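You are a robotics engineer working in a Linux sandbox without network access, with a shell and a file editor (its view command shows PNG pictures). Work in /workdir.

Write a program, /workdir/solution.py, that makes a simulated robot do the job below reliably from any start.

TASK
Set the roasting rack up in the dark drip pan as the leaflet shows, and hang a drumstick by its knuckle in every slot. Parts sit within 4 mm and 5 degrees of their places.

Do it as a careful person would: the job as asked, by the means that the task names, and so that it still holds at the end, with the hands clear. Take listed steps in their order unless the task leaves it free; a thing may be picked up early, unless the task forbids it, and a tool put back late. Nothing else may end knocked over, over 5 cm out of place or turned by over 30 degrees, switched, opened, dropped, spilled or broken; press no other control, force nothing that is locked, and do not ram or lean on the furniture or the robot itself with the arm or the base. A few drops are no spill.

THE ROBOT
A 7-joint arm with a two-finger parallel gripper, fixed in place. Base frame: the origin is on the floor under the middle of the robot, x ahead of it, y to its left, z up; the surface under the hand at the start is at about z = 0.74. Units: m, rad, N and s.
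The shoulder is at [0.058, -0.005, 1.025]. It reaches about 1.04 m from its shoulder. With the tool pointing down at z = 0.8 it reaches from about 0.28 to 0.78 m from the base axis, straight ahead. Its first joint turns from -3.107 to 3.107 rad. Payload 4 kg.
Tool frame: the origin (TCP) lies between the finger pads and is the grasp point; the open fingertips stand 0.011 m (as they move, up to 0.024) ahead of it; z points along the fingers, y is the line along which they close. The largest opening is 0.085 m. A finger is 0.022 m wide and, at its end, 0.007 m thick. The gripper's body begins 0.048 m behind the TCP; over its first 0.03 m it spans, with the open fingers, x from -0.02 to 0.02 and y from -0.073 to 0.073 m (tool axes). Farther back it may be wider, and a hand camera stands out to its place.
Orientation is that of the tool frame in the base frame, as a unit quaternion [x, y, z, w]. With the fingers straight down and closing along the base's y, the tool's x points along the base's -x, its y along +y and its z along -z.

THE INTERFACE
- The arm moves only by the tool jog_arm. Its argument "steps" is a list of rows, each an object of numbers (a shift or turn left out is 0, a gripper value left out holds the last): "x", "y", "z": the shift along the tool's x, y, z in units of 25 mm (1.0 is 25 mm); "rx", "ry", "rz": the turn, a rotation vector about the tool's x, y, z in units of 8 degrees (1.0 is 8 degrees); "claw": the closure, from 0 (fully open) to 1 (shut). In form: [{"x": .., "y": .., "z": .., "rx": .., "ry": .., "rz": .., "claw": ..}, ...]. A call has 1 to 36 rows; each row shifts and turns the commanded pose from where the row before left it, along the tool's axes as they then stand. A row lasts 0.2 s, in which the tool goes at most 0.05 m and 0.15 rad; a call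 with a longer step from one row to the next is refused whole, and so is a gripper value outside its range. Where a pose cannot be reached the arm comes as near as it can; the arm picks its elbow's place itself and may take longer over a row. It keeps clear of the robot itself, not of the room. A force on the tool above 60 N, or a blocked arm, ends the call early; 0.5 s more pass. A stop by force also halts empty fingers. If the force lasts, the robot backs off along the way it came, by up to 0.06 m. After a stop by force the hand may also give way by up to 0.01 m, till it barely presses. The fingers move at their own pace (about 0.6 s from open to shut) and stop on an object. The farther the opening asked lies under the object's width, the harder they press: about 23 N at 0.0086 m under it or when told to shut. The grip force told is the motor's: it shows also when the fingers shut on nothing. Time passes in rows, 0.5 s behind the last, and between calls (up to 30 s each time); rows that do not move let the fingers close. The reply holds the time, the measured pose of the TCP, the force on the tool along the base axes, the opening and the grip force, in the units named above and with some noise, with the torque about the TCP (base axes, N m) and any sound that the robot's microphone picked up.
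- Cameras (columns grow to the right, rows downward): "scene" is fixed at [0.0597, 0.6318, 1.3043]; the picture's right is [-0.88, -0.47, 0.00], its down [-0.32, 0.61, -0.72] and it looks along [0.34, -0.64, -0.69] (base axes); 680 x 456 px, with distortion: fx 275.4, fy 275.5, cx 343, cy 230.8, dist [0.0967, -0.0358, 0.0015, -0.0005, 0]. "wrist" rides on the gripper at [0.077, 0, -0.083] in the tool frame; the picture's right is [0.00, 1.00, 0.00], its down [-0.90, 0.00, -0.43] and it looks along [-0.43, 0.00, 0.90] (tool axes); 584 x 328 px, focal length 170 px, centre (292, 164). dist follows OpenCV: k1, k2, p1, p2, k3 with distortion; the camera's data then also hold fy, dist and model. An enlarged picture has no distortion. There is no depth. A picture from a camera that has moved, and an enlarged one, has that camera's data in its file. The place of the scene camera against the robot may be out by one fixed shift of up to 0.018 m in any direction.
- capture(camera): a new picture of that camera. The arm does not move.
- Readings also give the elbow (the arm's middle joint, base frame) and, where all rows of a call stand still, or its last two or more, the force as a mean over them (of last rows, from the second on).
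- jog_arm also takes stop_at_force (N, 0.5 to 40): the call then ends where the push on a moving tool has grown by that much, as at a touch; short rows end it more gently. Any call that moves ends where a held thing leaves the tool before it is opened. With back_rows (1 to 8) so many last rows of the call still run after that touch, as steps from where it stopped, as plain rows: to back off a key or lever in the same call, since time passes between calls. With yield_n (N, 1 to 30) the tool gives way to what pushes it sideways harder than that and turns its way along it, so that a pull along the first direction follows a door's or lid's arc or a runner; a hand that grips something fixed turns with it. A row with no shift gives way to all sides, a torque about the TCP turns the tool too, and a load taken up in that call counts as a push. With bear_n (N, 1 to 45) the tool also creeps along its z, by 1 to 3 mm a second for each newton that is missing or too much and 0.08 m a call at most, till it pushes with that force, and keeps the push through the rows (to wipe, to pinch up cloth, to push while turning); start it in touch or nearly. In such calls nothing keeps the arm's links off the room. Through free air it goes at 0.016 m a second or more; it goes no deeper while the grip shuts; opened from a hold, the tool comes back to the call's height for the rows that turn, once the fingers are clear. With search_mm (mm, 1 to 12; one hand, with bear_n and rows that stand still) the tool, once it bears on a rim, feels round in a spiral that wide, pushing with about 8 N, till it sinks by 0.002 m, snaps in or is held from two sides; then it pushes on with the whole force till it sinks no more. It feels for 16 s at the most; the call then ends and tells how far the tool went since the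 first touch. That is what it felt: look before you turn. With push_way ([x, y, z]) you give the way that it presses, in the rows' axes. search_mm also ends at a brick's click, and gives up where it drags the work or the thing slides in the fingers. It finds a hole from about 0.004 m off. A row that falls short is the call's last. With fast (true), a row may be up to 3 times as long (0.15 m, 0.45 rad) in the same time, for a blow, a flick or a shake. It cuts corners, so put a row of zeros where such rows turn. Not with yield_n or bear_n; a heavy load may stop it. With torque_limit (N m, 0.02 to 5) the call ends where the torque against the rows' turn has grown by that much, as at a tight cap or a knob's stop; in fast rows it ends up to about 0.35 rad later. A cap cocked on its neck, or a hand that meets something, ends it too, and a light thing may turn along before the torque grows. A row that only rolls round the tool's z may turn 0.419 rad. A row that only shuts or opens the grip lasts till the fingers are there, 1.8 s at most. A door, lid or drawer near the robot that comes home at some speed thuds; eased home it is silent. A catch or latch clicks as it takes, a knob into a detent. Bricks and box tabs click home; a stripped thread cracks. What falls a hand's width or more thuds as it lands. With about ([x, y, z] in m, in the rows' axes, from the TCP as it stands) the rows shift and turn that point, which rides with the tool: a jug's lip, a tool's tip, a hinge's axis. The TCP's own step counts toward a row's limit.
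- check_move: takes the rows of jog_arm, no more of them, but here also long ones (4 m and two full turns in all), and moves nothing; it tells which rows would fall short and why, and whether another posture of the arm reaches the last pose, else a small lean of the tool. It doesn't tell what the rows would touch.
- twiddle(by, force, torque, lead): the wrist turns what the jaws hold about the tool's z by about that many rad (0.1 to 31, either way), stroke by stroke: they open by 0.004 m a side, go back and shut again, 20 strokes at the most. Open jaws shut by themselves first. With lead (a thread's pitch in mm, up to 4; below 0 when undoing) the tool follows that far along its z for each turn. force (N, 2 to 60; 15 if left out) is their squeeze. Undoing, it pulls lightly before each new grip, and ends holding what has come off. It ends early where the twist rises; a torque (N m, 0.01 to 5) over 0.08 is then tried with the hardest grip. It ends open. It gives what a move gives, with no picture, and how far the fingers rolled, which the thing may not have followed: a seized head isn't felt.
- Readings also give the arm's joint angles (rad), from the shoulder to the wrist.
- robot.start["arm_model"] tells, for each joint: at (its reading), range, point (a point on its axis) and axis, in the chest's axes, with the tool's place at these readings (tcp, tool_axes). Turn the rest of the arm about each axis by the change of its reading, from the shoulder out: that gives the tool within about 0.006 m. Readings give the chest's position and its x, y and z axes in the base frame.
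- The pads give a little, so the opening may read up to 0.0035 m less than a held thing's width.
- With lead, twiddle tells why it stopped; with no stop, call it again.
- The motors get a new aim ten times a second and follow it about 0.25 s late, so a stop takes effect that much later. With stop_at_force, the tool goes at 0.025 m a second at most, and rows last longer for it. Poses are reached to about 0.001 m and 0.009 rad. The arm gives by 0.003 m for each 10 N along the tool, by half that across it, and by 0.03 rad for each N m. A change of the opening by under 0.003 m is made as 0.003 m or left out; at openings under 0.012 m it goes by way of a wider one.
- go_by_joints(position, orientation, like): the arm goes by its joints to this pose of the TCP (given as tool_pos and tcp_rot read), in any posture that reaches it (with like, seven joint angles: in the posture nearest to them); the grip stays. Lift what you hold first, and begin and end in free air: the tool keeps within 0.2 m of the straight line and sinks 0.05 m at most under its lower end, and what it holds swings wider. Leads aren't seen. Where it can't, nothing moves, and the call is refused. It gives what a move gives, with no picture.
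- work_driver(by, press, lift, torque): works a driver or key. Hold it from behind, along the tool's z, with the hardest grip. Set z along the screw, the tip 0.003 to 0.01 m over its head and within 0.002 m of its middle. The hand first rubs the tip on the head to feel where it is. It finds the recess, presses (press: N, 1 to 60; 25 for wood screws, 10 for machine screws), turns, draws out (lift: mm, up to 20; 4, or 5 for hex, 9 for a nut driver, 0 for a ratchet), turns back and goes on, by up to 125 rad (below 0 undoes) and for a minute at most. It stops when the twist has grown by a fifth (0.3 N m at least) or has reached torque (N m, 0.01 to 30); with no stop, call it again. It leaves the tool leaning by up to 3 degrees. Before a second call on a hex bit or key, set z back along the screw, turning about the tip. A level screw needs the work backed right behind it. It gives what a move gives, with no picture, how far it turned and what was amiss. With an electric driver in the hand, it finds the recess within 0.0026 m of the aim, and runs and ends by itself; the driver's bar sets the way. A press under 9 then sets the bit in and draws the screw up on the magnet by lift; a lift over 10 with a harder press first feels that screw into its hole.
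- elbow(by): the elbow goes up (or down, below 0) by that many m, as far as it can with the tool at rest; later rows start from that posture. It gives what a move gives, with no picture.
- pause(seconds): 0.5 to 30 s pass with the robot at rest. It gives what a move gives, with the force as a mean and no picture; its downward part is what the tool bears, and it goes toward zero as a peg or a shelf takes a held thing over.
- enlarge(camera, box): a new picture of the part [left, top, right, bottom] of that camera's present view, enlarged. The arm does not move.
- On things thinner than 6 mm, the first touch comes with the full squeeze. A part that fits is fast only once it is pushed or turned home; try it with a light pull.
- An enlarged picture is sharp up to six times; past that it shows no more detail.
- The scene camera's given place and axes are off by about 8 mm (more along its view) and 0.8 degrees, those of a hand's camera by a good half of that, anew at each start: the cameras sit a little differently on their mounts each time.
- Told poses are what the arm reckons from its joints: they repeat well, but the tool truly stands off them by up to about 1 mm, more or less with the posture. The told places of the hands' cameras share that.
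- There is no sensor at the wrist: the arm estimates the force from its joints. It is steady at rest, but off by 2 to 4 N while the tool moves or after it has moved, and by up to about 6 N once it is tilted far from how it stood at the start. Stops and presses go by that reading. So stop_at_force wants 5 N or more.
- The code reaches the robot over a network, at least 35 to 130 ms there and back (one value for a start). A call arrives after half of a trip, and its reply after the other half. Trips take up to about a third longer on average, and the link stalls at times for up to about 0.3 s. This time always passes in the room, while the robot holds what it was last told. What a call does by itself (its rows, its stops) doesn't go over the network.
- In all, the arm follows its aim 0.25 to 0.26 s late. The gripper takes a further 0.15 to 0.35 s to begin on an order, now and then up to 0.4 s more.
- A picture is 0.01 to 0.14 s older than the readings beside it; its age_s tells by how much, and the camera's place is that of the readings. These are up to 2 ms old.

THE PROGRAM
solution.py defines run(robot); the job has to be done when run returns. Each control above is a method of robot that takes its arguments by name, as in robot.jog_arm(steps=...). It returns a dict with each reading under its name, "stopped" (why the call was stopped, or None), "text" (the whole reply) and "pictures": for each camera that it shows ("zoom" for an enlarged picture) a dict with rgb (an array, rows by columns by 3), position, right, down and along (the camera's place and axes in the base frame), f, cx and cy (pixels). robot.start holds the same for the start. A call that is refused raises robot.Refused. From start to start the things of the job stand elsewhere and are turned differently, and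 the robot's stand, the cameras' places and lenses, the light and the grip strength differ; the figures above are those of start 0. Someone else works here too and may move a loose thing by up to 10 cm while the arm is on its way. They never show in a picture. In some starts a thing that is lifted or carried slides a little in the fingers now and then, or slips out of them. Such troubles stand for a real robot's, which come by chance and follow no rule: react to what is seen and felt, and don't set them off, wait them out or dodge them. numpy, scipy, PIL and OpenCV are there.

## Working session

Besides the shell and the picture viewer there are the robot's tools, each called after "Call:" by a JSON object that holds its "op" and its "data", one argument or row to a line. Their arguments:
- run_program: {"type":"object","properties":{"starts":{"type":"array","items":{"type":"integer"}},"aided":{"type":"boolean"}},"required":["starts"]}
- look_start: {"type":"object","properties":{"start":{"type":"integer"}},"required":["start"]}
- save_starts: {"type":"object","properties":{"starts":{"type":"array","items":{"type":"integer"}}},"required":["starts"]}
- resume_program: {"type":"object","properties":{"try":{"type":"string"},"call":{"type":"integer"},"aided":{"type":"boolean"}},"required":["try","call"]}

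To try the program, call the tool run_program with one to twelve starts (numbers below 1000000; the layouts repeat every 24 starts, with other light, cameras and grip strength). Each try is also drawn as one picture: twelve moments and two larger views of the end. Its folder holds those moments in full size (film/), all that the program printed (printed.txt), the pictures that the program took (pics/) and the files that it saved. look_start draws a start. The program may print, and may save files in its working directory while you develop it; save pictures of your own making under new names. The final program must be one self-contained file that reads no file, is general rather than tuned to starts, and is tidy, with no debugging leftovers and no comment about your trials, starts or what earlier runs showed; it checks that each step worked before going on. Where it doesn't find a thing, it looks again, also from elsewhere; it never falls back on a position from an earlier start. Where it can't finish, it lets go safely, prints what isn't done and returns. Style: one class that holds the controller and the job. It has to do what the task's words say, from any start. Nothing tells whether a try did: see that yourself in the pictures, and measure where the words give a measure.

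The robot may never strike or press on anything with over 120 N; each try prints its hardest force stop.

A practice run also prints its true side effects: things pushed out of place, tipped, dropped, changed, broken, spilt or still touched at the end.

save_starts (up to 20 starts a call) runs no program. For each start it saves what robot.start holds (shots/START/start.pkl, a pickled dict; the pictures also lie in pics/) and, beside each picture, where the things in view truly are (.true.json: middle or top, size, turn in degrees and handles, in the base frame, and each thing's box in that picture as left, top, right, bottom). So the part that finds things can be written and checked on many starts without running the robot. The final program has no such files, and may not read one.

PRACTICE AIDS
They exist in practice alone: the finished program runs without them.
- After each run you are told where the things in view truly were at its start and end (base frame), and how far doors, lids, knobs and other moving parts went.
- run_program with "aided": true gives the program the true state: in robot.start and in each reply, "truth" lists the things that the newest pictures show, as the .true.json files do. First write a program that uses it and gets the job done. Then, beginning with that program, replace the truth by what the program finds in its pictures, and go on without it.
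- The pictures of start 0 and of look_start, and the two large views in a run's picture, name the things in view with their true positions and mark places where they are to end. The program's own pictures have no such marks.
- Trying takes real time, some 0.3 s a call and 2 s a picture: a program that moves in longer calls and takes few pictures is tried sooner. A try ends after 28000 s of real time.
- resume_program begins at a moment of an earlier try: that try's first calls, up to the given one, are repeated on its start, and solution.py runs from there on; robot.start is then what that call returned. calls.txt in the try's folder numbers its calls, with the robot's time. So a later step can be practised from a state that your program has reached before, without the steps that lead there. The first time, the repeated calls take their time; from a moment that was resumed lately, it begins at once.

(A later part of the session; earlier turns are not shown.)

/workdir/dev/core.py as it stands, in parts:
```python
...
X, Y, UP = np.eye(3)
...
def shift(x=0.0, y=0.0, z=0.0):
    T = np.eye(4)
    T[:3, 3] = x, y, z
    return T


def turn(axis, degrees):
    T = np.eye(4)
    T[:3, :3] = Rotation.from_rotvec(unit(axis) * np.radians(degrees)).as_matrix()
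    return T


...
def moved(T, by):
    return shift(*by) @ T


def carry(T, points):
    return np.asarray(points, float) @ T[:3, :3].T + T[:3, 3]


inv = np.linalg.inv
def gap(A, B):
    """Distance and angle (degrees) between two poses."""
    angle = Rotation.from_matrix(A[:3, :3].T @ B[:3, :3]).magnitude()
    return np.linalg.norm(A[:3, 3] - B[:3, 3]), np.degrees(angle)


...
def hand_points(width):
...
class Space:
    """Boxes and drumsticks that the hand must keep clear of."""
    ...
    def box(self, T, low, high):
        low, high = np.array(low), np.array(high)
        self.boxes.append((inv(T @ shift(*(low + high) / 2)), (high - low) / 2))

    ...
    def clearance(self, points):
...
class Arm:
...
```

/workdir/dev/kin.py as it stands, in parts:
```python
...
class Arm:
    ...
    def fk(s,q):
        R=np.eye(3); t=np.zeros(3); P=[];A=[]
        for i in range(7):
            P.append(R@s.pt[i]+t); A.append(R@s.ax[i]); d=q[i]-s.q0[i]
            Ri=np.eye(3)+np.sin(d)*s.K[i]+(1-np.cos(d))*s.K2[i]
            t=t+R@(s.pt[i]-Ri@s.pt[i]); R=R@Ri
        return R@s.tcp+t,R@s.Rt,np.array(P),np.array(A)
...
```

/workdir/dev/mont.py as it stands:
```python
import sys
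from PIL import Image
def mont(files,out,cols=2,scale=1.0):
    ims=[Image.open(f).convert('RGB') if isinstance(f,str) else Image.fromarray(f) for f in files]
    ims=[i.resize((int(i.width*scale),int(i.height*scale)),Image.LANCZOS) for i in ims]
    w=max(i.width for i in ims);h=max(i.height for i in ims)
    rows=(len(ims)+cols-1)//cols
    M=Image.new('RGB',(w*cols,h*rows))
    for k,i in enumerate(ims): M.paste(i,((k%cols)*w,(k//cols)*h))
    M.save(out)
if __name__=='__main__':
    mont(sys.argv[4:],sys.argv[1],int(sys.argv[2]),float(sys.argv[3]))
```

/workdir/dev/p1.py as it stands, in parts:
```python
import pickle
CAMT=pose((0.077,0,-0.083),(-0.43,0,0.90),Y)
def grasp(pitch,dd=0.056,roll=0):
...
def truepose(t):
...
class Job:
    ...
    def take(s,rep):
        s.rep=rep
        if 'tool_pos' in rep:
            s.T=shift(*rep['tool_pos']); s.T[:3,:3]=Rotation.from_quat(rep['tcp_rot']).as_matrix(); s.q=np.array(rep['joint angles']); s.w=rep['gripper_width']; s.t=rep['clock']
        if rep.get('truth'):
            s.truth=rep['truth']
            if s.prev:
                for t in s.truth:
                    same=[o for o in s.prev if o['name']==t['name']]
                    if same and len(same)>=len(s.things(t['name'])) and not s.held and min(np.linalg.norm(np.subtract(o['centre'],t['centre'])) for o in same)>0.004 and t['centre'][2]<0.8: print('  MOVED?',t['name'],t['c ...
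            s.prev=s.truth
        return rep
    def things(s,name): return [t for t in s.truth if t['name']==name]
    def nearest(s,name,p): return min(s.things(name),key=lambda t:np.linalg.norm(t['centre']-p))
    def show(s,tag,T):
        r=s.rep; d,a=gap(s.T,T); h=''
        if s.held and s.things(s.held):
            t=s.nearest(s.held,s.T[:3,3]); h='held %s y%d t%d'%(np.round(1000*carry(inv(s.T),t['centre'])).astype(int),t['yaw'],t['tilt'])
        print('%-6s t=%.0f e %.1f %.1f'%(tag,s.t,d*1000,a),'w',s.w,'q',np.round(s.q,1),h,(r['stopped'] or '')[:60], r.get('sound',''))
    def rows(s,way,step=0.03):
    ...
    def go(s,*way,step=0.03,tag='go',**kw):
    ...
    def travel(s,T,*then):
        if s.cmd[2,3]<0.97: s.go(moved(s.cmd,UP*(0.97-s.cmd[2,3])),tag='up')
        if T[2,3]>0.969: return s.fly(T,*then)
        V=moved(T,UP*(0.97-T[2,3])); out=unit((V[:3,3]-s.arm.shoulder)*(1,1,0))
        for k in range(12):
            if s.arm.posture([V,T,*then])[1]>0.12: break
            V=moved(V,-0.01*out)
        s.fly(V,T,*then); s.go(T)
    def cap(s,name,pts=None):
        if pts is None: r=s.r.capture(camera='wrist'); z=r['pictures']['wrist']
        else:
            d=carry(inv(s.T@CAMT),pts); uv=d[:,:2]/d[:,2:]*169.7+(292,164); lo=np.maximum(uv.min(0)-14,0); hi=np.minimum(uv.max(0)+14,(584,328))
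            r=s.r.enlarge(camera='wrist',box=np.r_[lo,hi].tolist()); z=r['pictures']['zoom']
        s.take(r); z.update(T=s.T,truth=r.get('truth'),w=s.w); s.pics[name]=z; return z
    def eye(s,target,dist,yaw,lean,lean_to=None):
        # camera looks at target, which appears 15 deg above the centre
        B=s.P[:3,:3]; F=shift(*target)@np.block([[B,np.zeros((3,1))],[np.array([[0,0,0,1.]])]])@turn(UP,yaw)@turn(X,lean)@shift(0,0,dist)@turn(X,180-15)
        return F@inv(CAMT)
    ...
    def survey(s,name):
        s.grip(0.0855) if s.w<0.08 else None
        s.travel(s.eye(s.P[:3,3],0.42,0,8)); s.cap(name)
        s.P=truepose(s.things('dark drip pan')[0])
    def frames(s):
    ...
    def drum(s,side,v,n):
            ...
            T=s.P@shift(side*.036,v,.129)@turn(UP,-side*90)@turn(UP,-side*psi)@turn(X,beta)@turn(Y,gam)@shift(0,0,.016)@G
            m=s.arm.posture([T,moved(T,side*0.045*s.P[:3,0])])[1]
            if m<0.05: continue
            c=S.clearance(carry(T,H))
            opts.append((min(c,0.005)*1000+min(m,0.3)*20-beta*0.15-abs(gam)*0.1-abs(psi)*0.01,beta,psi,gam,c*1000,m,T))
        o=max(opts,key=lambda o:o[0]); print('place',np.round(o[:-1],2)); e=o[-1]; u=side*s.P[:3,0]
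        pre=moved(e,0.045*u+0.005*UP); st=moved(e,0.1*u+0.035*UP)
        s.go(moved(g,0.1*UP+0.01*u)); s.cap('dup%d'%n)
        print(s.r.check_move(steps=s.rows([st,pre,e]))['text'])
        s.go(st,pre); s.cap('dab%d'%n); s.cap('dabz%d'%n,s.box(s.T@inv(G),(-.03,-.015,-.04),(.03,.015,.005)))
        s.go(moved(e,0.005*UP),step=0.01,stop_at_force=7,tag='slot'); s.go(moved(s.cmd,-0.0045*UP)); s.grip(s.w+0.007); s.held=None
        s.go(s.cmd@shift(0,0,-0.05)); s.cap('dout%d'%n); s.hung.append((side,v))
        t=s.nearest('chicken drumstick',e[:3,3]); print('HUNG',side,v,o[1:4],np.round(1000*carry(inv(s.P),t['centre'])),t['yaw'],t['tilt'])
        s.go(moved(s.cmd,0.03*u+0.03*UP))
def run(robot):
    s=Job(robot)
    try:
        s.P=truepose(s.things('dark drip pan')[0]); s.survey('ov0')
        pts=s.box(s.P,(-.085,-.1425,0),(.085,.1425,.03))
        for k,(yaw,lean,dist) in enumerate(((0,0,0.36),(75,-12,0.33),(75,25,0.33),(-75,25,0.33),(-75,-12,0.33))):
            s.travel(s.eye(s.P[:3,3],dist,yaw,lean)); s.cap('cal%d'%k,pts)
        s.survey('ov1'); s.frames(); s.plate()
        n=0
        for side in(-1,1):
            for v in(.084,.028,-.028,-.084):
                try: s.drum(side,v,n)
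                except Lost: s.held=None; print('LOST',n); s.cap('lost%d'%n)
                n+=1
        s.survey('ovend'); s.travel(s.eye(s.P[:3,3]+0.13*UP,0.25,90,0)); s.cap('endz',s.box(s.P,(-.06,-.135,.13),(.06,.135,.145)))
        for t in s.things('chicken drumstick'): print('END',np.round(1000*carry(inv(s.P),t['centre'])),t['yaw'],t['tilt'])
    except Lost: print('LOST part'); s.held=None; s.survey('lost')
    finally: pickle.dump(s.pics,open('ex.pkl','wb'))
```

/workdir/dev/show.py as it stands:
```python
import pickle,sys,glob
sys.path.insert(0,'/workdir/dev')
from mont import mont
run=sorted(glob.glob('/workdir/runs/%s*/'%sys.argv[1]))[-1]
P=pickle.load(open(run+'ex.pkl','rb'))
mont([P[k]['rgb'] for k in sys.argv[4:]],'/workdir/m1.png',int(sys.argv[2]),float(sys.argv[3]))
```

View /workdir/m1.png

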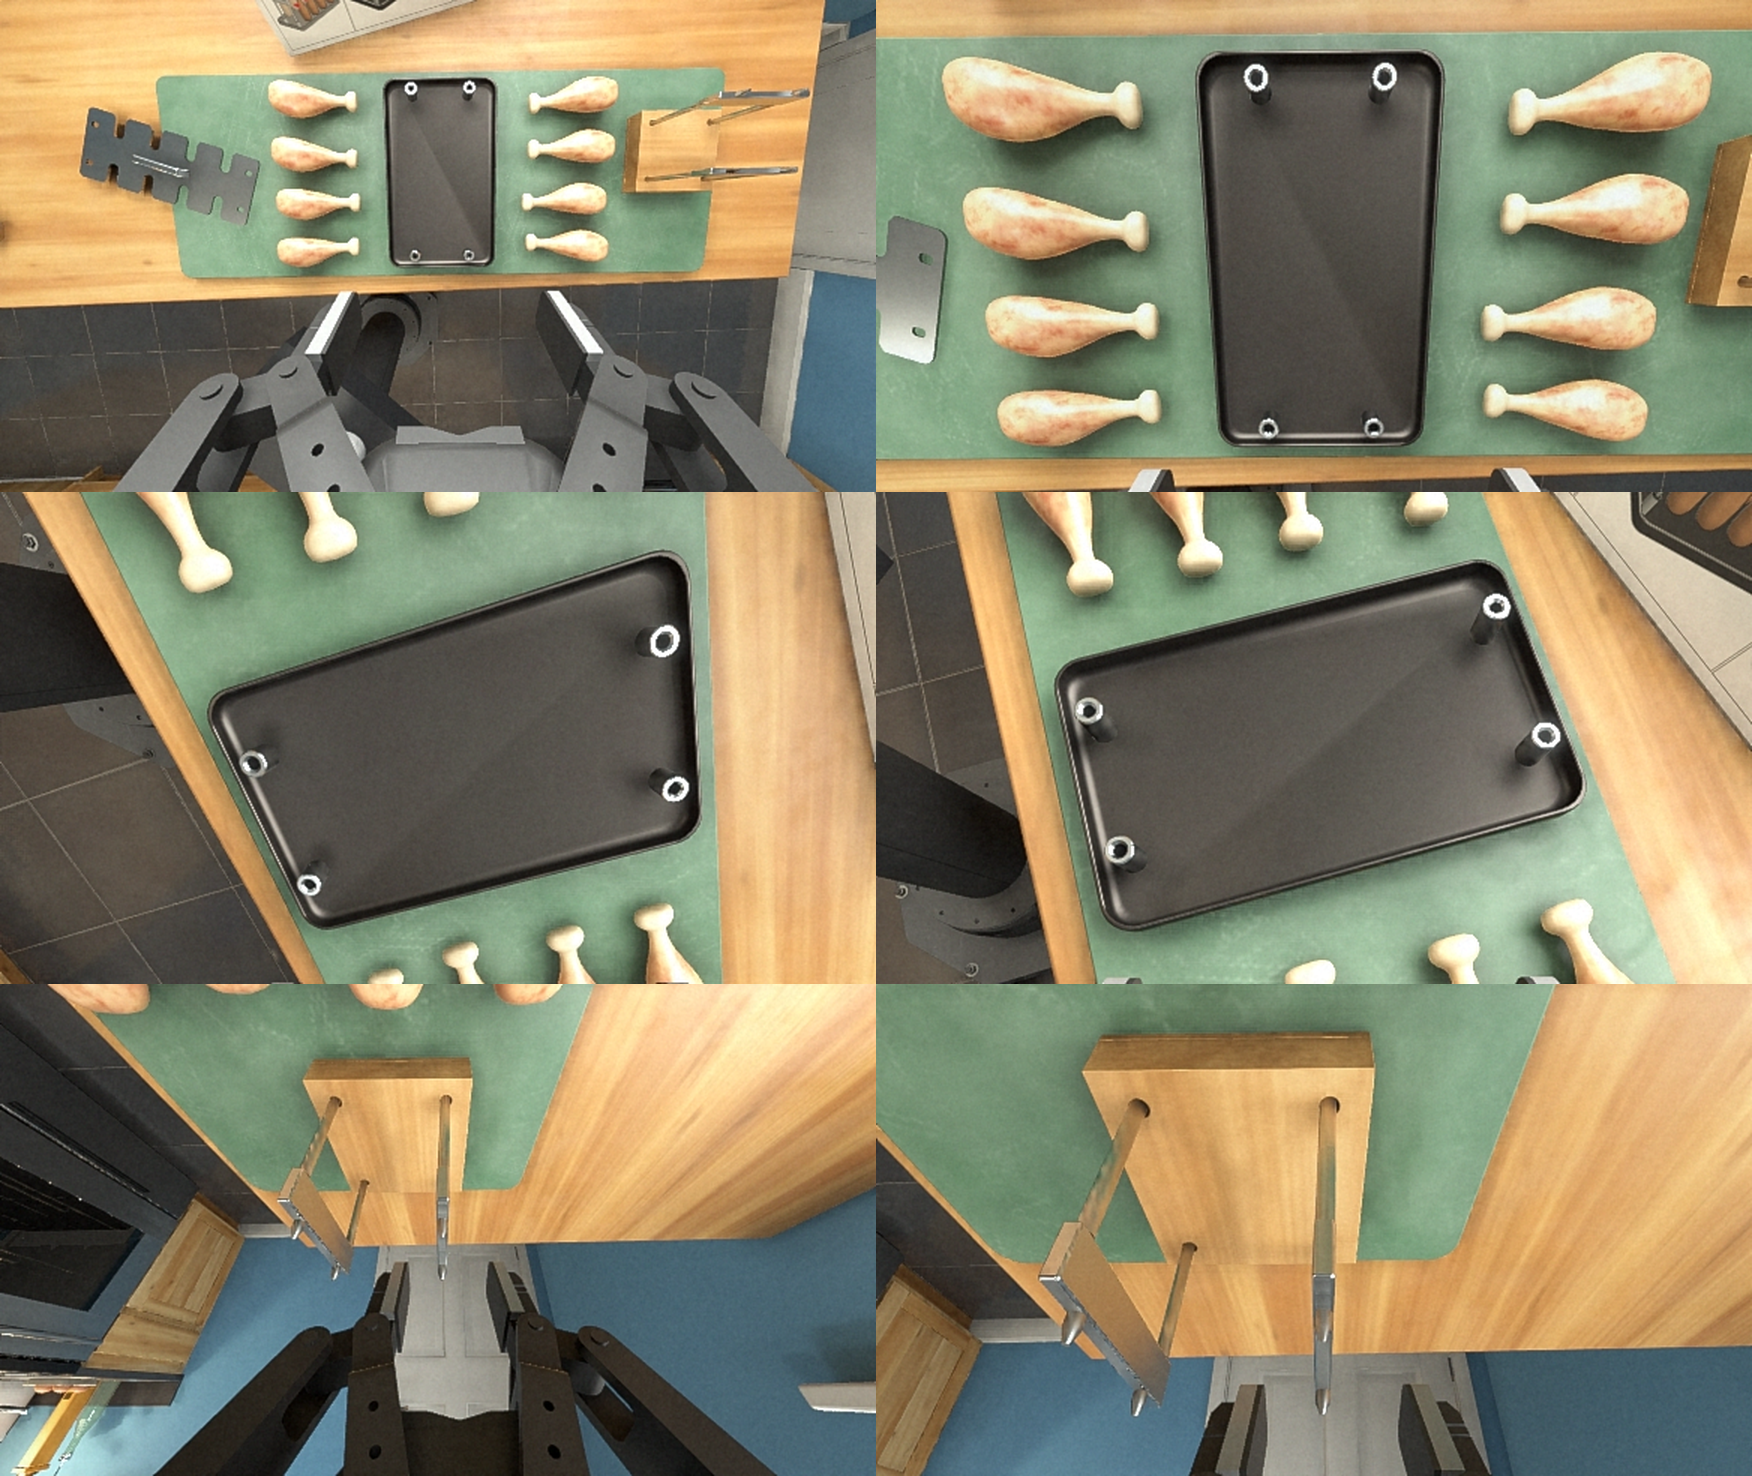

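```bash
cd /workdir; cat > /tmp/a.py <<'E'
import sys,pickle; sys.path.insert(0,'dev')
exec(open('dev/core.py').read())
import kin
st=pickle.load(open('shots/2/start.pkl','rb')); a=kin.Arm(st)
P=shift(0.559,0.204,0.752)@turn(UP,-47)
S=Space(); S.box(P,(-.055,-.135,.126),(.055,.135,.129)); S.box(P,(-.006,-.035,.126),(.006,.035,.151))
H=hand_points(0.085)
for q0 in ([1.4,1.3,0.7,1.1,0.8,1.5,-1.9],[1.5,1.2,.7,1.4,.8,1.3,-2.2],[1.6,1.1,.6,1.6,.9,1.4,-2.4]):
  q0=np.array(q0); q1=np.array([0.2,0.1,0,1.7,-0.2,1,0.7])
  for t in np.linspace(0,.6,7):
    p,R,_,_=a.fk(q0+t*(q1-q0)); T=shift(*p); T[:3,:3]=R
    print('%.1f'%t,np.round(carry(inv(P),p)*1000),round(1000*S.clearance(carry(T,H))))
E
python /tmp/a.py; python dev/show.py 011 3 1.1 fupz0 flo0 floz0 ppre pprez pin pside pab pdone dpre0 dup0 dab0 dabz0 dout0 endz
```

```text
0.0 [-100.   83.  211.] 69
0.1 [-45.  52. 194.] 31
0.2 [ -9.  20. 179.] 9
0.3 [ 12.  -9. 171.] -6
0.4 [ 21. -32. 170.] -6
0.5 [ 23. -48. 178.] -6
0.6 [ 21. -60. 196.] 19
0.0 [-97.  41. 192.] 60
0.1 [-53.  10. 172.] 15
0.2 [-26. -19. 157.] -1
0.3 [-11. -43. 149.] -1
0.4 [ -4. -61. 150.] -1
0.5 [ -2. -72. 161.] -1
0.6 [ -2. -78. 181.] 23
0.0 [-131.  -21.  221.] 103
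0.1 [-87. -49. 197.] 48
0.2 [-59. -75. 177.] 11
0.3 [-44. -95. 165.] -1
0.4 [ -37. -108.  160.] -1
0.5 [ -35. -113.  166.] 3
0.6 [ -32. -112.  181.] 25
```

View /workdir/m1.png

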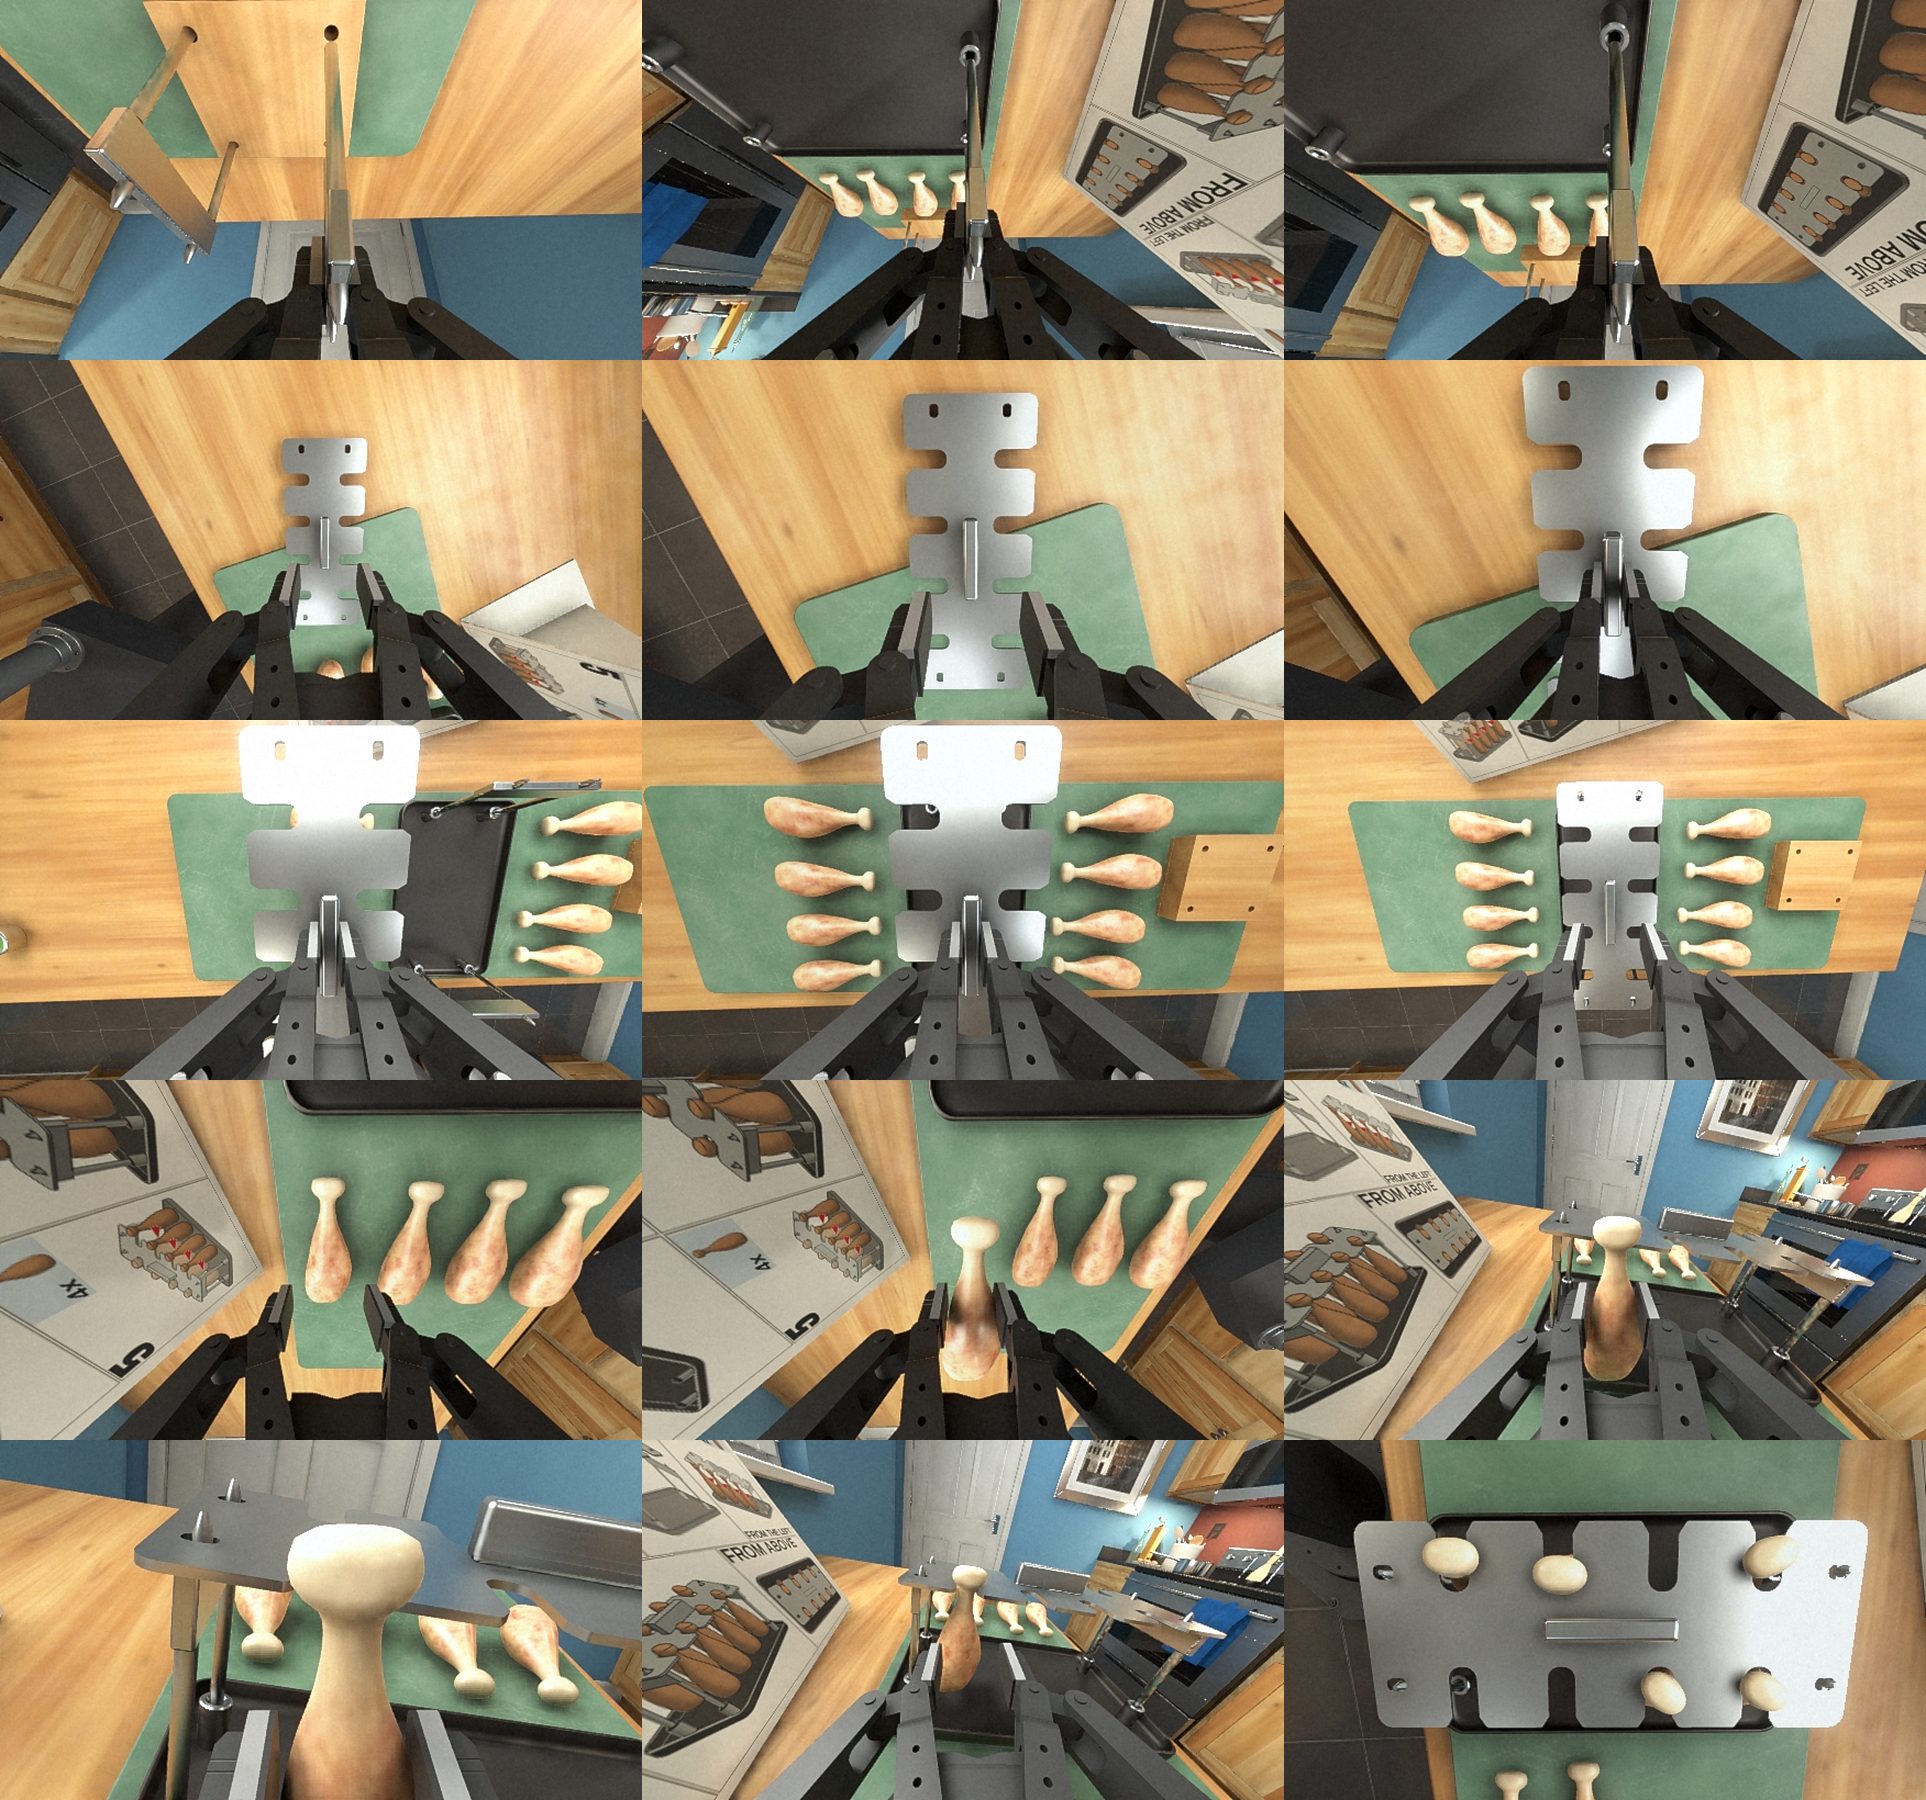

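```bash
cd /workdir
python - <<'E'
s=open('dev/p1.py').read()
s=s.replace("import pickle\n","import pickle,builtins\nLOG=open('log.txt','w')\ndef print(*a):\n    builtins.print(*a,file=LOG,flush=True)\n    if a and str(a[0]).strip().split(' ')[0] in('MOVED?','LOST','SLID','NONE'): builtins.print(*a)\n",1)
s=s.replace("""        s.go(moved(s.cmd,0.03*u+0.03*UP))
""","""        s.go(moved(st,0.02*u+0.02*UP),moved(g,0.16*UP+0.03*u))
""")
s=s.replace("s.go(st,pre); s.cap('dab%d'%n)","s.go(st); s.cap('dst%d'%n); s.go(pre); s.cap('dab%d'%n)")
s=s.replace("        print(s.r.check_move(steps=s.rows([st,pre,e]))['text'])\n","")
s=s.replace("except Lost: s.held=None; print('LOST',n); s.cap('lost%d'%n)","except Lost: s.held=None; print('LOST',n,s.t,np.round(1000*carry(inv(s.P),s.T[:3,3]))); s.cap('lost%d'%n); s.go(moved(s.cmd,0.05*side*s.P[:3,0]),moved(s.cmd,0.05*side*s.P[:3,0]+UP*(1.06-s.cmd[2,3])))")
s=s.replace("""            t=s.nearest(s.held,s.T[:3,3]); h=""","""            t=s.nearest(s.held,s.T[:3,3]); c=carry(inv(s.T),t['centre'])
            if s.was is not None and np.linalg.norm(c-s.was)>0.0025: print('SLID',s.held,s.t,tag,np.round(1000*s.was),np.round(1000*c))
            s.was=c; h=""")
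s=s.replace("        r=s.rep; d,a=gap(s.T,T); h=''\n","        r=s.rep; d,a=gap(s.T,T); h=''\n        if not s.held: s.was=None\n")
s=s.replace("and not s.held and min(","and t['name']!=s.held and min(")
s=s.replace("print('  MOVED?',t['name'],","print('MOVED?',s.t,t['name'],min(same,key=lambda o:np.linalg.norm(np.subtract(o['centre'],t['centre'])))['centre'],")
s=s.replace("s.survey('ov1'); s.frames()","""s.survey('ov1'); St=truepose(s.things('frame stand')[0]); bx=s.box(St,(-.06,-.06,-.03),(.06,.06,.11)); s.cap('stand0',bx)
        s.travel(s.eye(St[:3,3],0.3,0,0)@np.eye(4) if 0 else shift(*St[:3,3])@turn(UP,np.degrees(np.arctan2(s.P[1,0],s.P[0,0])))@turn(Y,-25)@shift(0,0,.32)@turn(X,165)@inv(CAMT)); s.cap('stand1',bx); s.cap('stand1f')
        s.frames()""")
s=s.replace("except Lost: print('LOST part');","except Lost: print('LOST part',s.held,s.t);")
open('dev/p1.py','w').write(s)
E
cat dev/core.py dev/p1.py > solution.py; python -c "import ast;ast.parse(open('solution.py').read())"
```

```text
(no output)
```

Call:
{"op": "run_program", "data": {
  "starts": [0,1,4],
  "aided": true
}}

```text
start 0: the program crashed; ended at 42 s after 18 calls; force stops 0; side effects: none; picture: runs/012_start0/film.png
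truly, at the start (base frame, m): dark drip pan middle [0.513, 0.179, 0.767], turned -45.0 degrees; steel leg frame middle [0.751, -0.078, 0.824], turned -45.0 degrees; steel leg frame middle [0.808, -0.022, 0.824], turned -45.0 degrees; slotted steel plate middle [0.221, 0.439, 0.764], turned -60.0 degrees; chicken drumstick middle [0.298, 0.239, 0.77], turned 48.0 degrees; chicken drumstick middle [0.354, 0.287, 0.77], turned 45.0 degrees; chicken drumstick middle [0.403, 0.337, 0.77], turned 40.0 degrees; chicken drumstick middle [0.463, 0.391, 0.77], turned 44.0 degrees; chicken drumstick middle [0.573, -0.037, 0.77], turned -140.0 degrees; chicken drumstick middle [0.617, 0.017, 0.77], turned -134.0 degrees; chicken drumstick middle [0.678, 0.067, 0.77], turned -136.0 degrees; chicken drumstick middle [0.728, 0.118, 0.77], turned -131.0 degrees; green cutting board middle [0.513, 0.179, 0.746], turned -45.0 degrees; frame stand middle [0.78, -0.049, 0.767], turned -45.0 degrees; drumstick rack leaflet middle [0.725, 0.387, 0.873], turned -42.0 degrees
truly, at the end (base frame, m): dark drip pan middle [0.513, 0.179, 0.767], turned -45.0 degrees; steel leg frame middle [0.751, -0.078, 0.824], turned -45.0 degrees; steel leg frame middle [0.808, -0.022, 0.824], turned -45.0 degrees; slotted steel plate middle [0.221, 0.439, 0.764], turned -60.0 degrees; chicken drumstick middle [0.298, 0.239, 0.77], turned 48.0 degrees; chicken drumstick middle [0.354, 0.287, 0.77], turned 45.0 degrees; chicken drumstick middle [0.403, 0.337, 0.77], turned 40.0 degrees; chicken drumstick middle [0.463, 0.391, 0.77], turned 44.0 degrees; chicken drumstick middle [0.573, -0.037, 0.77], turned -140.0 degrees; chicken drumstick middle [0.617, 0.017, 0.77], turned -134.0 degrees; chicken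 drumstick middle [0.678, 0.067, 0.77], turned -136.0 degrees; chicken drumstick middle [0.728, 0.118, 0.77], turned -131.0 degrees; green cutting board middle [0.513, 0.179, 0.746], turned -45.0 degrees
Traceback (most recent call last):
  File "solution.py", line 333, in run
    s.survey('ov1'); St=truepose(s.things('frame stand')[0]); bx=s.box(St,(-.06,-.06,-.03),(.06,.06,.11)); s.cap('stand0',bx)
                                 ~~~~~~~~~~~~~~~~~~~~~~~^^^
IndexError: list index out of range

start 1: the program crashed; ended at 40 s after 18 calls; force stops 0; side effects: none; picture: runs/012_start1/film.png
truly, at the start (base frame, m): dark drip pan middle [0.494, 0.274, 0.767], turned -43.0 degrees; steel leg frame middle [0.742, 0.027, 0.824], turned -43.0 degrees; steel leg frame middle [0.797, 0.085, 0.824], turned -43.0 degrees; slotted steel plate middle [0.208, 0.582, 0.764], turned -106.0 degrees; chicken drumstick middle [0.277, 0.325, 0.77], turned 50.0 degrees; chicken drumstick middle [0.33, 0.375, 0.77], turned 47.0 degrees; chicken drumstick middle [0.378, 0.428, 0.77], turned 43.0 degrees; chicken drumstick middle [0.435, 0.484, 0.77], turned 46.0 degrees; chicken drumstick middle [0.563, 0.06, 0.77], turned -137.0 degrees; chicken drumstick middle [0.605, 0.117, 0.77], turned -131.0 degrees; chicken drumstick middle [0.664, 0.169, 0.77], turned -134.0 degrees; chicken drumstick middle [0.711, 0.222, 0.77], turned -129.0 degrees; green cutting board middle [0.494, 0.274, 0.746], turned -43.0 degrees
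truly, at the end (base frame, m): dark drip pan middle [0.494, 0.274, 0.767], turned -43.0 degrees; steel leg frame middle [0.742, 0.027, 0.824], turned -43.0 degrees; steel leg frame middle [0.797, 0.085, 0.824], turned -43.0 degrees; slotted steel plate middle [0.208, 0.582, 0.764], turned -106.0 degrees; chicken drumstick middle [0.277, 0.325, 0.77], turned 50.0 degrees; chicken drumstick middle [0.33, 0.375, 0.77], turned 47.0 degrees; chicken drumstick middle [0.378, 0.428, 0.77], turned 43.0 degrees; chicken drumstick middle [0.435, 0.484, 0.77], turned 46.0 degrees; chicken drumstick middle [0.563, 0.06, 0.77], turned -137.0 degrees; chicken drumstick middle [0.605, 0.117, 0.77], turned -131.0 degrees; chicken drumstick middle [0.664, 0.169, 0.77], turned -134.0 degrees; chicken drumstick middle [0.711, 0.222, 0.77], turned -129.0 degrees; green cutting board middle [0.494, 0.274, 0.746], turned -43.0 degrees
Traceback (most recent call last):
  File "solution.py", line 333, in run
    s.survey('ov1'); St=truepose(s.things('frame stand')[0]); bx=s.box(St,(-.06,-.06,-.03),(.06,.06,.11)); s.cap('stand0',bx)
                                 ~~~~~~~~~~~~~~~~~~~~~~~^^^
IndexError: list index out of range

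start 4: the program crashed; ended at 40 s after 18 calls; force stops 0; side effects: none; picture: runs/012_start4/film.png
truly, at the start (base frame, m): dark drip pan middle [0.561, 0.19, 0.767], turned -46.0 degrees; steel leg frame middle [0.797, -0.068, 0.824], turned -46.0 degrees; steel leg frame middle [0.854, -0.012, 0.824], turned -46.0 degrees; slotted steel plate middle [0.291, 0.526, 0.764], turned 21.0 degrees; chicken drumstick middle [0.346, 0.251, 0.77], turned 47.0 degrees; chicken drumstick middle [0.402, 0.299, 0.77], turned 45.0 degrees; chicken drumstick middle [0.452, 0.349, 0.77], turned 40.0 degrees; chicken drumstick middle [0.511, 0.402, 0.77], turned 43.0 degrees; chicken drumstick middle [0.62, -0.026, 0.77], turned -140.0 degrees; chicken drumstick middle [0.664, 0.028, 0.77], turned -134.0 degrees; chicken drumstick middle [0.725, 0.078, 0.77], turned -136.0 degrees; chicken drumstick middle [0.775, 0.128, 0.77], turned -132.0 degrees; green cutting board middle [0.561, 0.19, 0.746], turned -46.0 degrees
truly, at the end (base frame, m): dark drip pan middle [0.561, 0.19, 0.767], turned -46.0 degrees; steel leg frame middle [0.797, -0.068, 0.824], turned -46.0 degrees; steel leg frame middle [0.854, -0.012, 0.824], turned -46.0 degrees; slotted steel plate middle [0.291, 0.526, 0.764], turned 21.0 degrees; chicken drumstick middle [0.346, 0.251, 0.77], turned 47.0 degrees; chicken drumstick middle [0.402, 0.299, 0.77], turned 45.0 degrees; chicken drumstick middle [0.452, 0.349, 0.77], turned 40.0 degrees; chicken drumstick middle [0.511, 0.402, 0.77], turned 43.0 degrees; chicken drumstick middle [0.62, -0.026, 0.77], turned -140.0 degrees; chicken drumstick middle [0.664, 0.028, 0.77], turned -134.0 degrees; chicken drumstick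 middle [0.725, 0.078, 0.77], turned -136.0 degrees; chicken drumstick middle [0.775, 0.128, 0.77], turned -132.0 degrees; green cutting board middle [0.561, 0.19, 0.746], turned -46.0 degrees
Traceback (most recent call last):
  File "solution.py", line 333, in run
    s.survey('ov1'); St=truepose(s.things('frame stand')[0]); bx=s.box(St,(-.06,-.06,-.03),(.06,.06,.11)); s.cap('stand0',bx)
                                 ~~~~~~~~~~~~~~~~~~~~~~~^^^
IndexError: list index out of range
```

```bash
cd /workdir; python - <<'E'
s=open('dev/p1.py').read()
s=s.replace("St=truepose(s.things('frame stand')[0]);","fs=s.things('steel leg frame'); St=shift(*np.mean([f['centre'] for f in fs],0)[:2],0.782)@turn(UP,fs[0]['yaw']);")
open('dev/p1.py','w').write(s)
E
cat dev/core.py dev/p1.py > solution.py
```

```text
(no output)
```

Call:
{"op": "run_program", "data": {
  "starts": [0,1,4],
  "aided": true
}}

```text
start 0: the program ran to its end; ended at 437 s after 253 calls; force stops 1, the hardest at 74 N; side effects: none; picture: runs/013_start0/film.png
truly, at the start (base frame, m): dark drip pan middle [0.513, 0.179, 0.767], turned -45.0 degrees; steel leg frame middle [0.751, -0.078, 0.824], turned -45.0 degrees; steel leg frame middle [0.808, -0.022, 0.824], turned -45.0 degrees; slotted steel plate middle [0.221, 0.439, 0.764], turned -60.0 degrees; chicken drumstick middle [0.298, 0.239, 0.77], turned 48.0 degrees; chicken drumstick middle [0.354, 0.287, 0.77], turned 45.0 degrees; chicken drumstick middle [0.403, 0.337, 0.77], turned 40.0 degrees; chicken drumstick middle [0.463, 0.391, 0.77], turned 44.0 degrees; chicken drumstick middle [0.573, -0.037, 0.77], turned -140.0 degrees; chicken drumstick middle [0.617, 0.017, 0.77], turned -134.0 degrees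; chicken drumstick middle [0.678, 0.067, 0.77], turned -136.0 degrees; chicken drumstick middle [0.728, 0.118, 0.77], turned -131.0 degrees; green cutting board middle [0.513, 0.179, 0.746], turned -45.0 degrees; frame stand middle [0.78, -0.049, 0.767], turned -45.0 degrees; drumstick rack leaflet middle [0.725, 0.387, 0.873], turned -42.0 degrees
truly, at the end (base frame, m): dark drip pan middle [0.5, 0.19, 0.767], turned -44.0 degrees; steel leg frame middle [0.414, 0.102, 0.822], turned -44.0 degrees; steel leg frame middle [0.584, 0.277, 0.822], turned -44.0 degrees; slotted steel plate middle [0.499, 0.19, 0.89], turned -44.0 degrees; chicken drumstick middle [0.415, 0.153, 0.834], turned 46.0 degrees; chicken drumstick middle [0.454, 0.193, 0.834], turned 46.0 degrees; chicken drumstick middle [0.493, 0.234, 0.834], turned 46.0 degrees; chicken drumstick middle [0.532, 0.275, 0.834], turned 76.0 degrees; chicken drumstick middle [0.573, -0.037, 0.77], turned -140.0 degrees; chicken drumstick middle [0.617, 0.017, 0.77], turned -134.0 degrees; chicken drumstick middle [0.506, 0.145, 0.835], turned -154.0 degrees; chicken drumstick middle [0.54, 0.207, 0.775], turned 150.0 degrees; green cutting board middle [0.513, 0.179, 0.746], turned -45.0 degrees; drumstick rack leaflet middle [0.725, 0.387, 0.873], turned -42.0 degrees; frame stand middle [0.78, -0.049, 0.767], turned -45.0 degrees
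SLID steel leg frame 97.2 grip [26.  0. 37.] [42.  0. 60.]
SLID chicken drumstick 161.6 grip [-5.  0. 13.] [-8.  1. 12.]
SLID chicken drumstick 205.3 grip [-6. -0. 13.] [-8.  0. 14.]
SLID chicken drumstick 248.1 grip [-5.  0. 14.] [-8. -1. 13.]
SLID chicken drumstick 321.4 go [-13.  -3.  70.] [ 23. -84.  97.]
LOST 4 321.4 [199. 106. 129.]
MOVED? 355.9 dark drip pan [0.513, 0.179, 0.767] [0.5, 0.19, 0.767] -44.0 0
SLID chicken drumstick 355.9 slot [-5.  0. 14.] [ 2. -0. 16.]
SLID chicken drumstick 357.9 grip [ 2.  0. 16.] [-64. -22.  33.]
LOST 7 421.3 [ 30.  52. 161.]

start 1: the program ran to its end; ended at 458 s after 275 calls; force stops 0; side effects: dr stick0 broken; dr stick1 broken; dr stick2 broken; dr stick4 broken; dr stick5 broken; dr stick6 broken; picture: runs/013_start1/film.png
truly, at the start (base frame, m): dark drip pan middle [0.494, 0.274, 0.767], turned -43.0 degrees; steel leg frame middle [0.742, 0.027, 0.824], turned -43.0 degrees; steel leg frame middle [0.797, 0.085, 0.824], turned -43.0 degrees; slotted steel plate middle [0.208, 0.582, 0.764], turned -106.0 degrees; chicken drumstick middle [0.277, 0.325, 0.77], turned 50.0 degrees; chicken drumstick middle [0.33, 0.375, 0.77], turned 47.0 degrees; chicken drumstick middle [0.378, 0.428, 0.77], turned 43.0 degrees; chicken drumstick middle [0.435, 0.484, 0.77], turned 46.0 degrees; chicken drumstick middle [0.563, 0.06, 0.77], turned -137.0 degrees; chicken drumstick middle [0.605, 0.117, 0.77], turned -131.0 degrees; chicken drumstick middle [0.664, 0.169, 0.77], turned -134.0 degrees; chicken drumstick middle [0.711, 0.222, 0.77], turned -129.0 degrees; green cutting board middle [0.494, 0.274, 0.746], turned -43.0 degrees
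truly, at the end (base frame, m): dark drip pan middle [0.494, 0.274, 0.767], turned -43.0 degrees; steel leg frame middle [0.411, 0.185, 0.822], turned -43.0 degrees; steel leg frame middle [0.577, 0.363, 0.822], turned -43.0 degrees; slotted steel plate middle [0.495, 0.275, 0.89], turned -43.0 degrees; chicken drumstick middle [0.408, 0.233, 0.834], turned 45.0 degrees; chicken drumstick middle [0.449, 0.277, 0.834], turned 47.0 degrees; chicken drumstick middle [0.487, 0.318, 0.834], turned 46.0 degrees; chicken drumstick middle [0.526, 0.36, 0.834], turned 77.0 degrees; chicken drumstick middle [0.467, 0.189, 0.834], turned -136.0 degrees; chicken drumstick middle [0.501, 0.23, 0.834], turned -153.0 degrees; chicken drumstick middle [0.538, 0.27, 0.834], turned -153.0 degrees; chicken drumstick middle [0.578, 0.312, 0.834], turned -163.0 degrees; green cutting board middle [0.494, 0.274, 0.746], turned -43.0 degrees; frame stand middle [0.769, 0.055, 0.767], turned -43.0 degrees; drumstick rack leaflet middle [0.738, 0.53, 0.873], turned -28.0 degrees
SLID steel leg frame 65.4 grip [27.  0. 36.] [26. -2. 36.]
SLID chicken drumstick 157.1 grip [-4.  0. 13.] [-8. -1. 13.]
SLID chicken drumstick 198.5 grip [-5.  0. 13.] [-8.  0. 13.]
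SLID chicken drumstick 241.4 grip [-4. -0. 13.] [-8.  1. 13.]
SLID chicken drumstick 282.0 grip [-5.  1. 13.] [-8.  2. 13.]
SLID chicken drumstick 363.2 grip [-5. -0. 13.] [-8. -1. 14.]
SLID chicken drumstick 401.8 grip [-5. -0. 13.] [-8.  0. 12.]
SLID chicken drumstick 439.3 grip [-5.  0. 13.] [-7. -2. 18.]

start 4: the program ran to its end; ended at 410 s after 252 calls; force stops 0; side effects: dr stick0 broken; dr stick1 broken; dr stick2 broken; picture: runs/013_start4/film.png
truly, at the start (base frame, m): dark drip pan middle [0.561, 0.19, 0.767], turned -46.0 degrees; steel leg frame middle [0.797, -0.068, 0.824], turned -46.0 degrees; steel leg frame middle [0.854, -0.012, 0.824], turned -46.0 degrees; slotted steel plate middle [0.291, 0.526, 0.764], turned 21.0 degrees; chicken drumstick middle [0.346, 0.251, 0.77], turned 47.0 degrees; chicken drumstick middle [0.402, 0.299, 0.77], turned 45.0 degrees; chicken drumstick middle [0.452, 0.349, 0.77], turned 40.0 degrees; chicken drumstick middle [0.511, 0.402, 0.77], turned 43.0 degrees; chicken drumstick middle [0.62, -0.026, 0.77], turned -140.0 degrees; chicken drumstick middle [0.664, 0.028, 0.77], turned -134.0 degrees; chicken drumstick middle [0.725, 0.078, 0.77], turned -136.0 degrees; chicken drumstick middle [0.775, 0.128, 0.77], turned -132.0 degrees; green cutting board middle [0.561, 0.19, 0.746], turned -46.0 degrees
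truly, at the end (base frame, m): dark drip pan middle [0.558, 0.192, 0.767], turned -47.0 degrees; steel leg frame middle [0.469, 0.108, 0.822], turned -47.0 degrees; steel leg frame middle [0.647, 0.276, 0.822], turned -47.0 degrees; slotted steel plate middle [0.559, 0.192, 0.89], turned -47.0 degrees; chicken drumstick middle [0.472, 0.161, 0.834], turned 43.0 degrees; chicken drumstick middle [0.513, 0.199, 0.834], turned 43.0 degrees; chicken drumstick middle [0.554, 0.237, 0.834], turned 43.0 degrees; chicken drumstick middle [0.594, 0.275, 0.834], turned 53.0 degrees; chicken drumstick middle [0.62, -0.026, 0.77], turned -140.0 degrees; chicken drumstick middle [0.664, 0.028, 0.77], turned -134.0 degrees; chicken drumstick middle [0.537, 0.102, 0.834], turned -158.0 degrees; chicken drumstick middle [0.562, 0.146, 0.834], turned -168.0 degrees; green cutting board middle [0.561, 0.19, 0.746], turned -46.0 degrees; drumstick rack leaflet middle [0.707, 0.45, 0.873], turned -42.0 degrees; frame stand middle [0.825, -0.041, 0.767], turned -46.0 degrees
SLID chicken drumstick 232.6 grip [-5. -0. 13.] [-8. -0. 13.]
LOST 4 301.1 [197. 109. 131.]
LOST 5 322.9 [164. 102.  49.]
MOVED? 326.4 chicken drumstick [0.753, 0.141, 0.77] [0.761, 0.141, 0.77] -145.0 96
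SLID chicken drumstick 357.2 grip [-4. -0. 13.] [-8.  1. 13.]
SLID chicken drumstick 390.1 go [-5.  0. 13.] [-12.   1.  13.]
```

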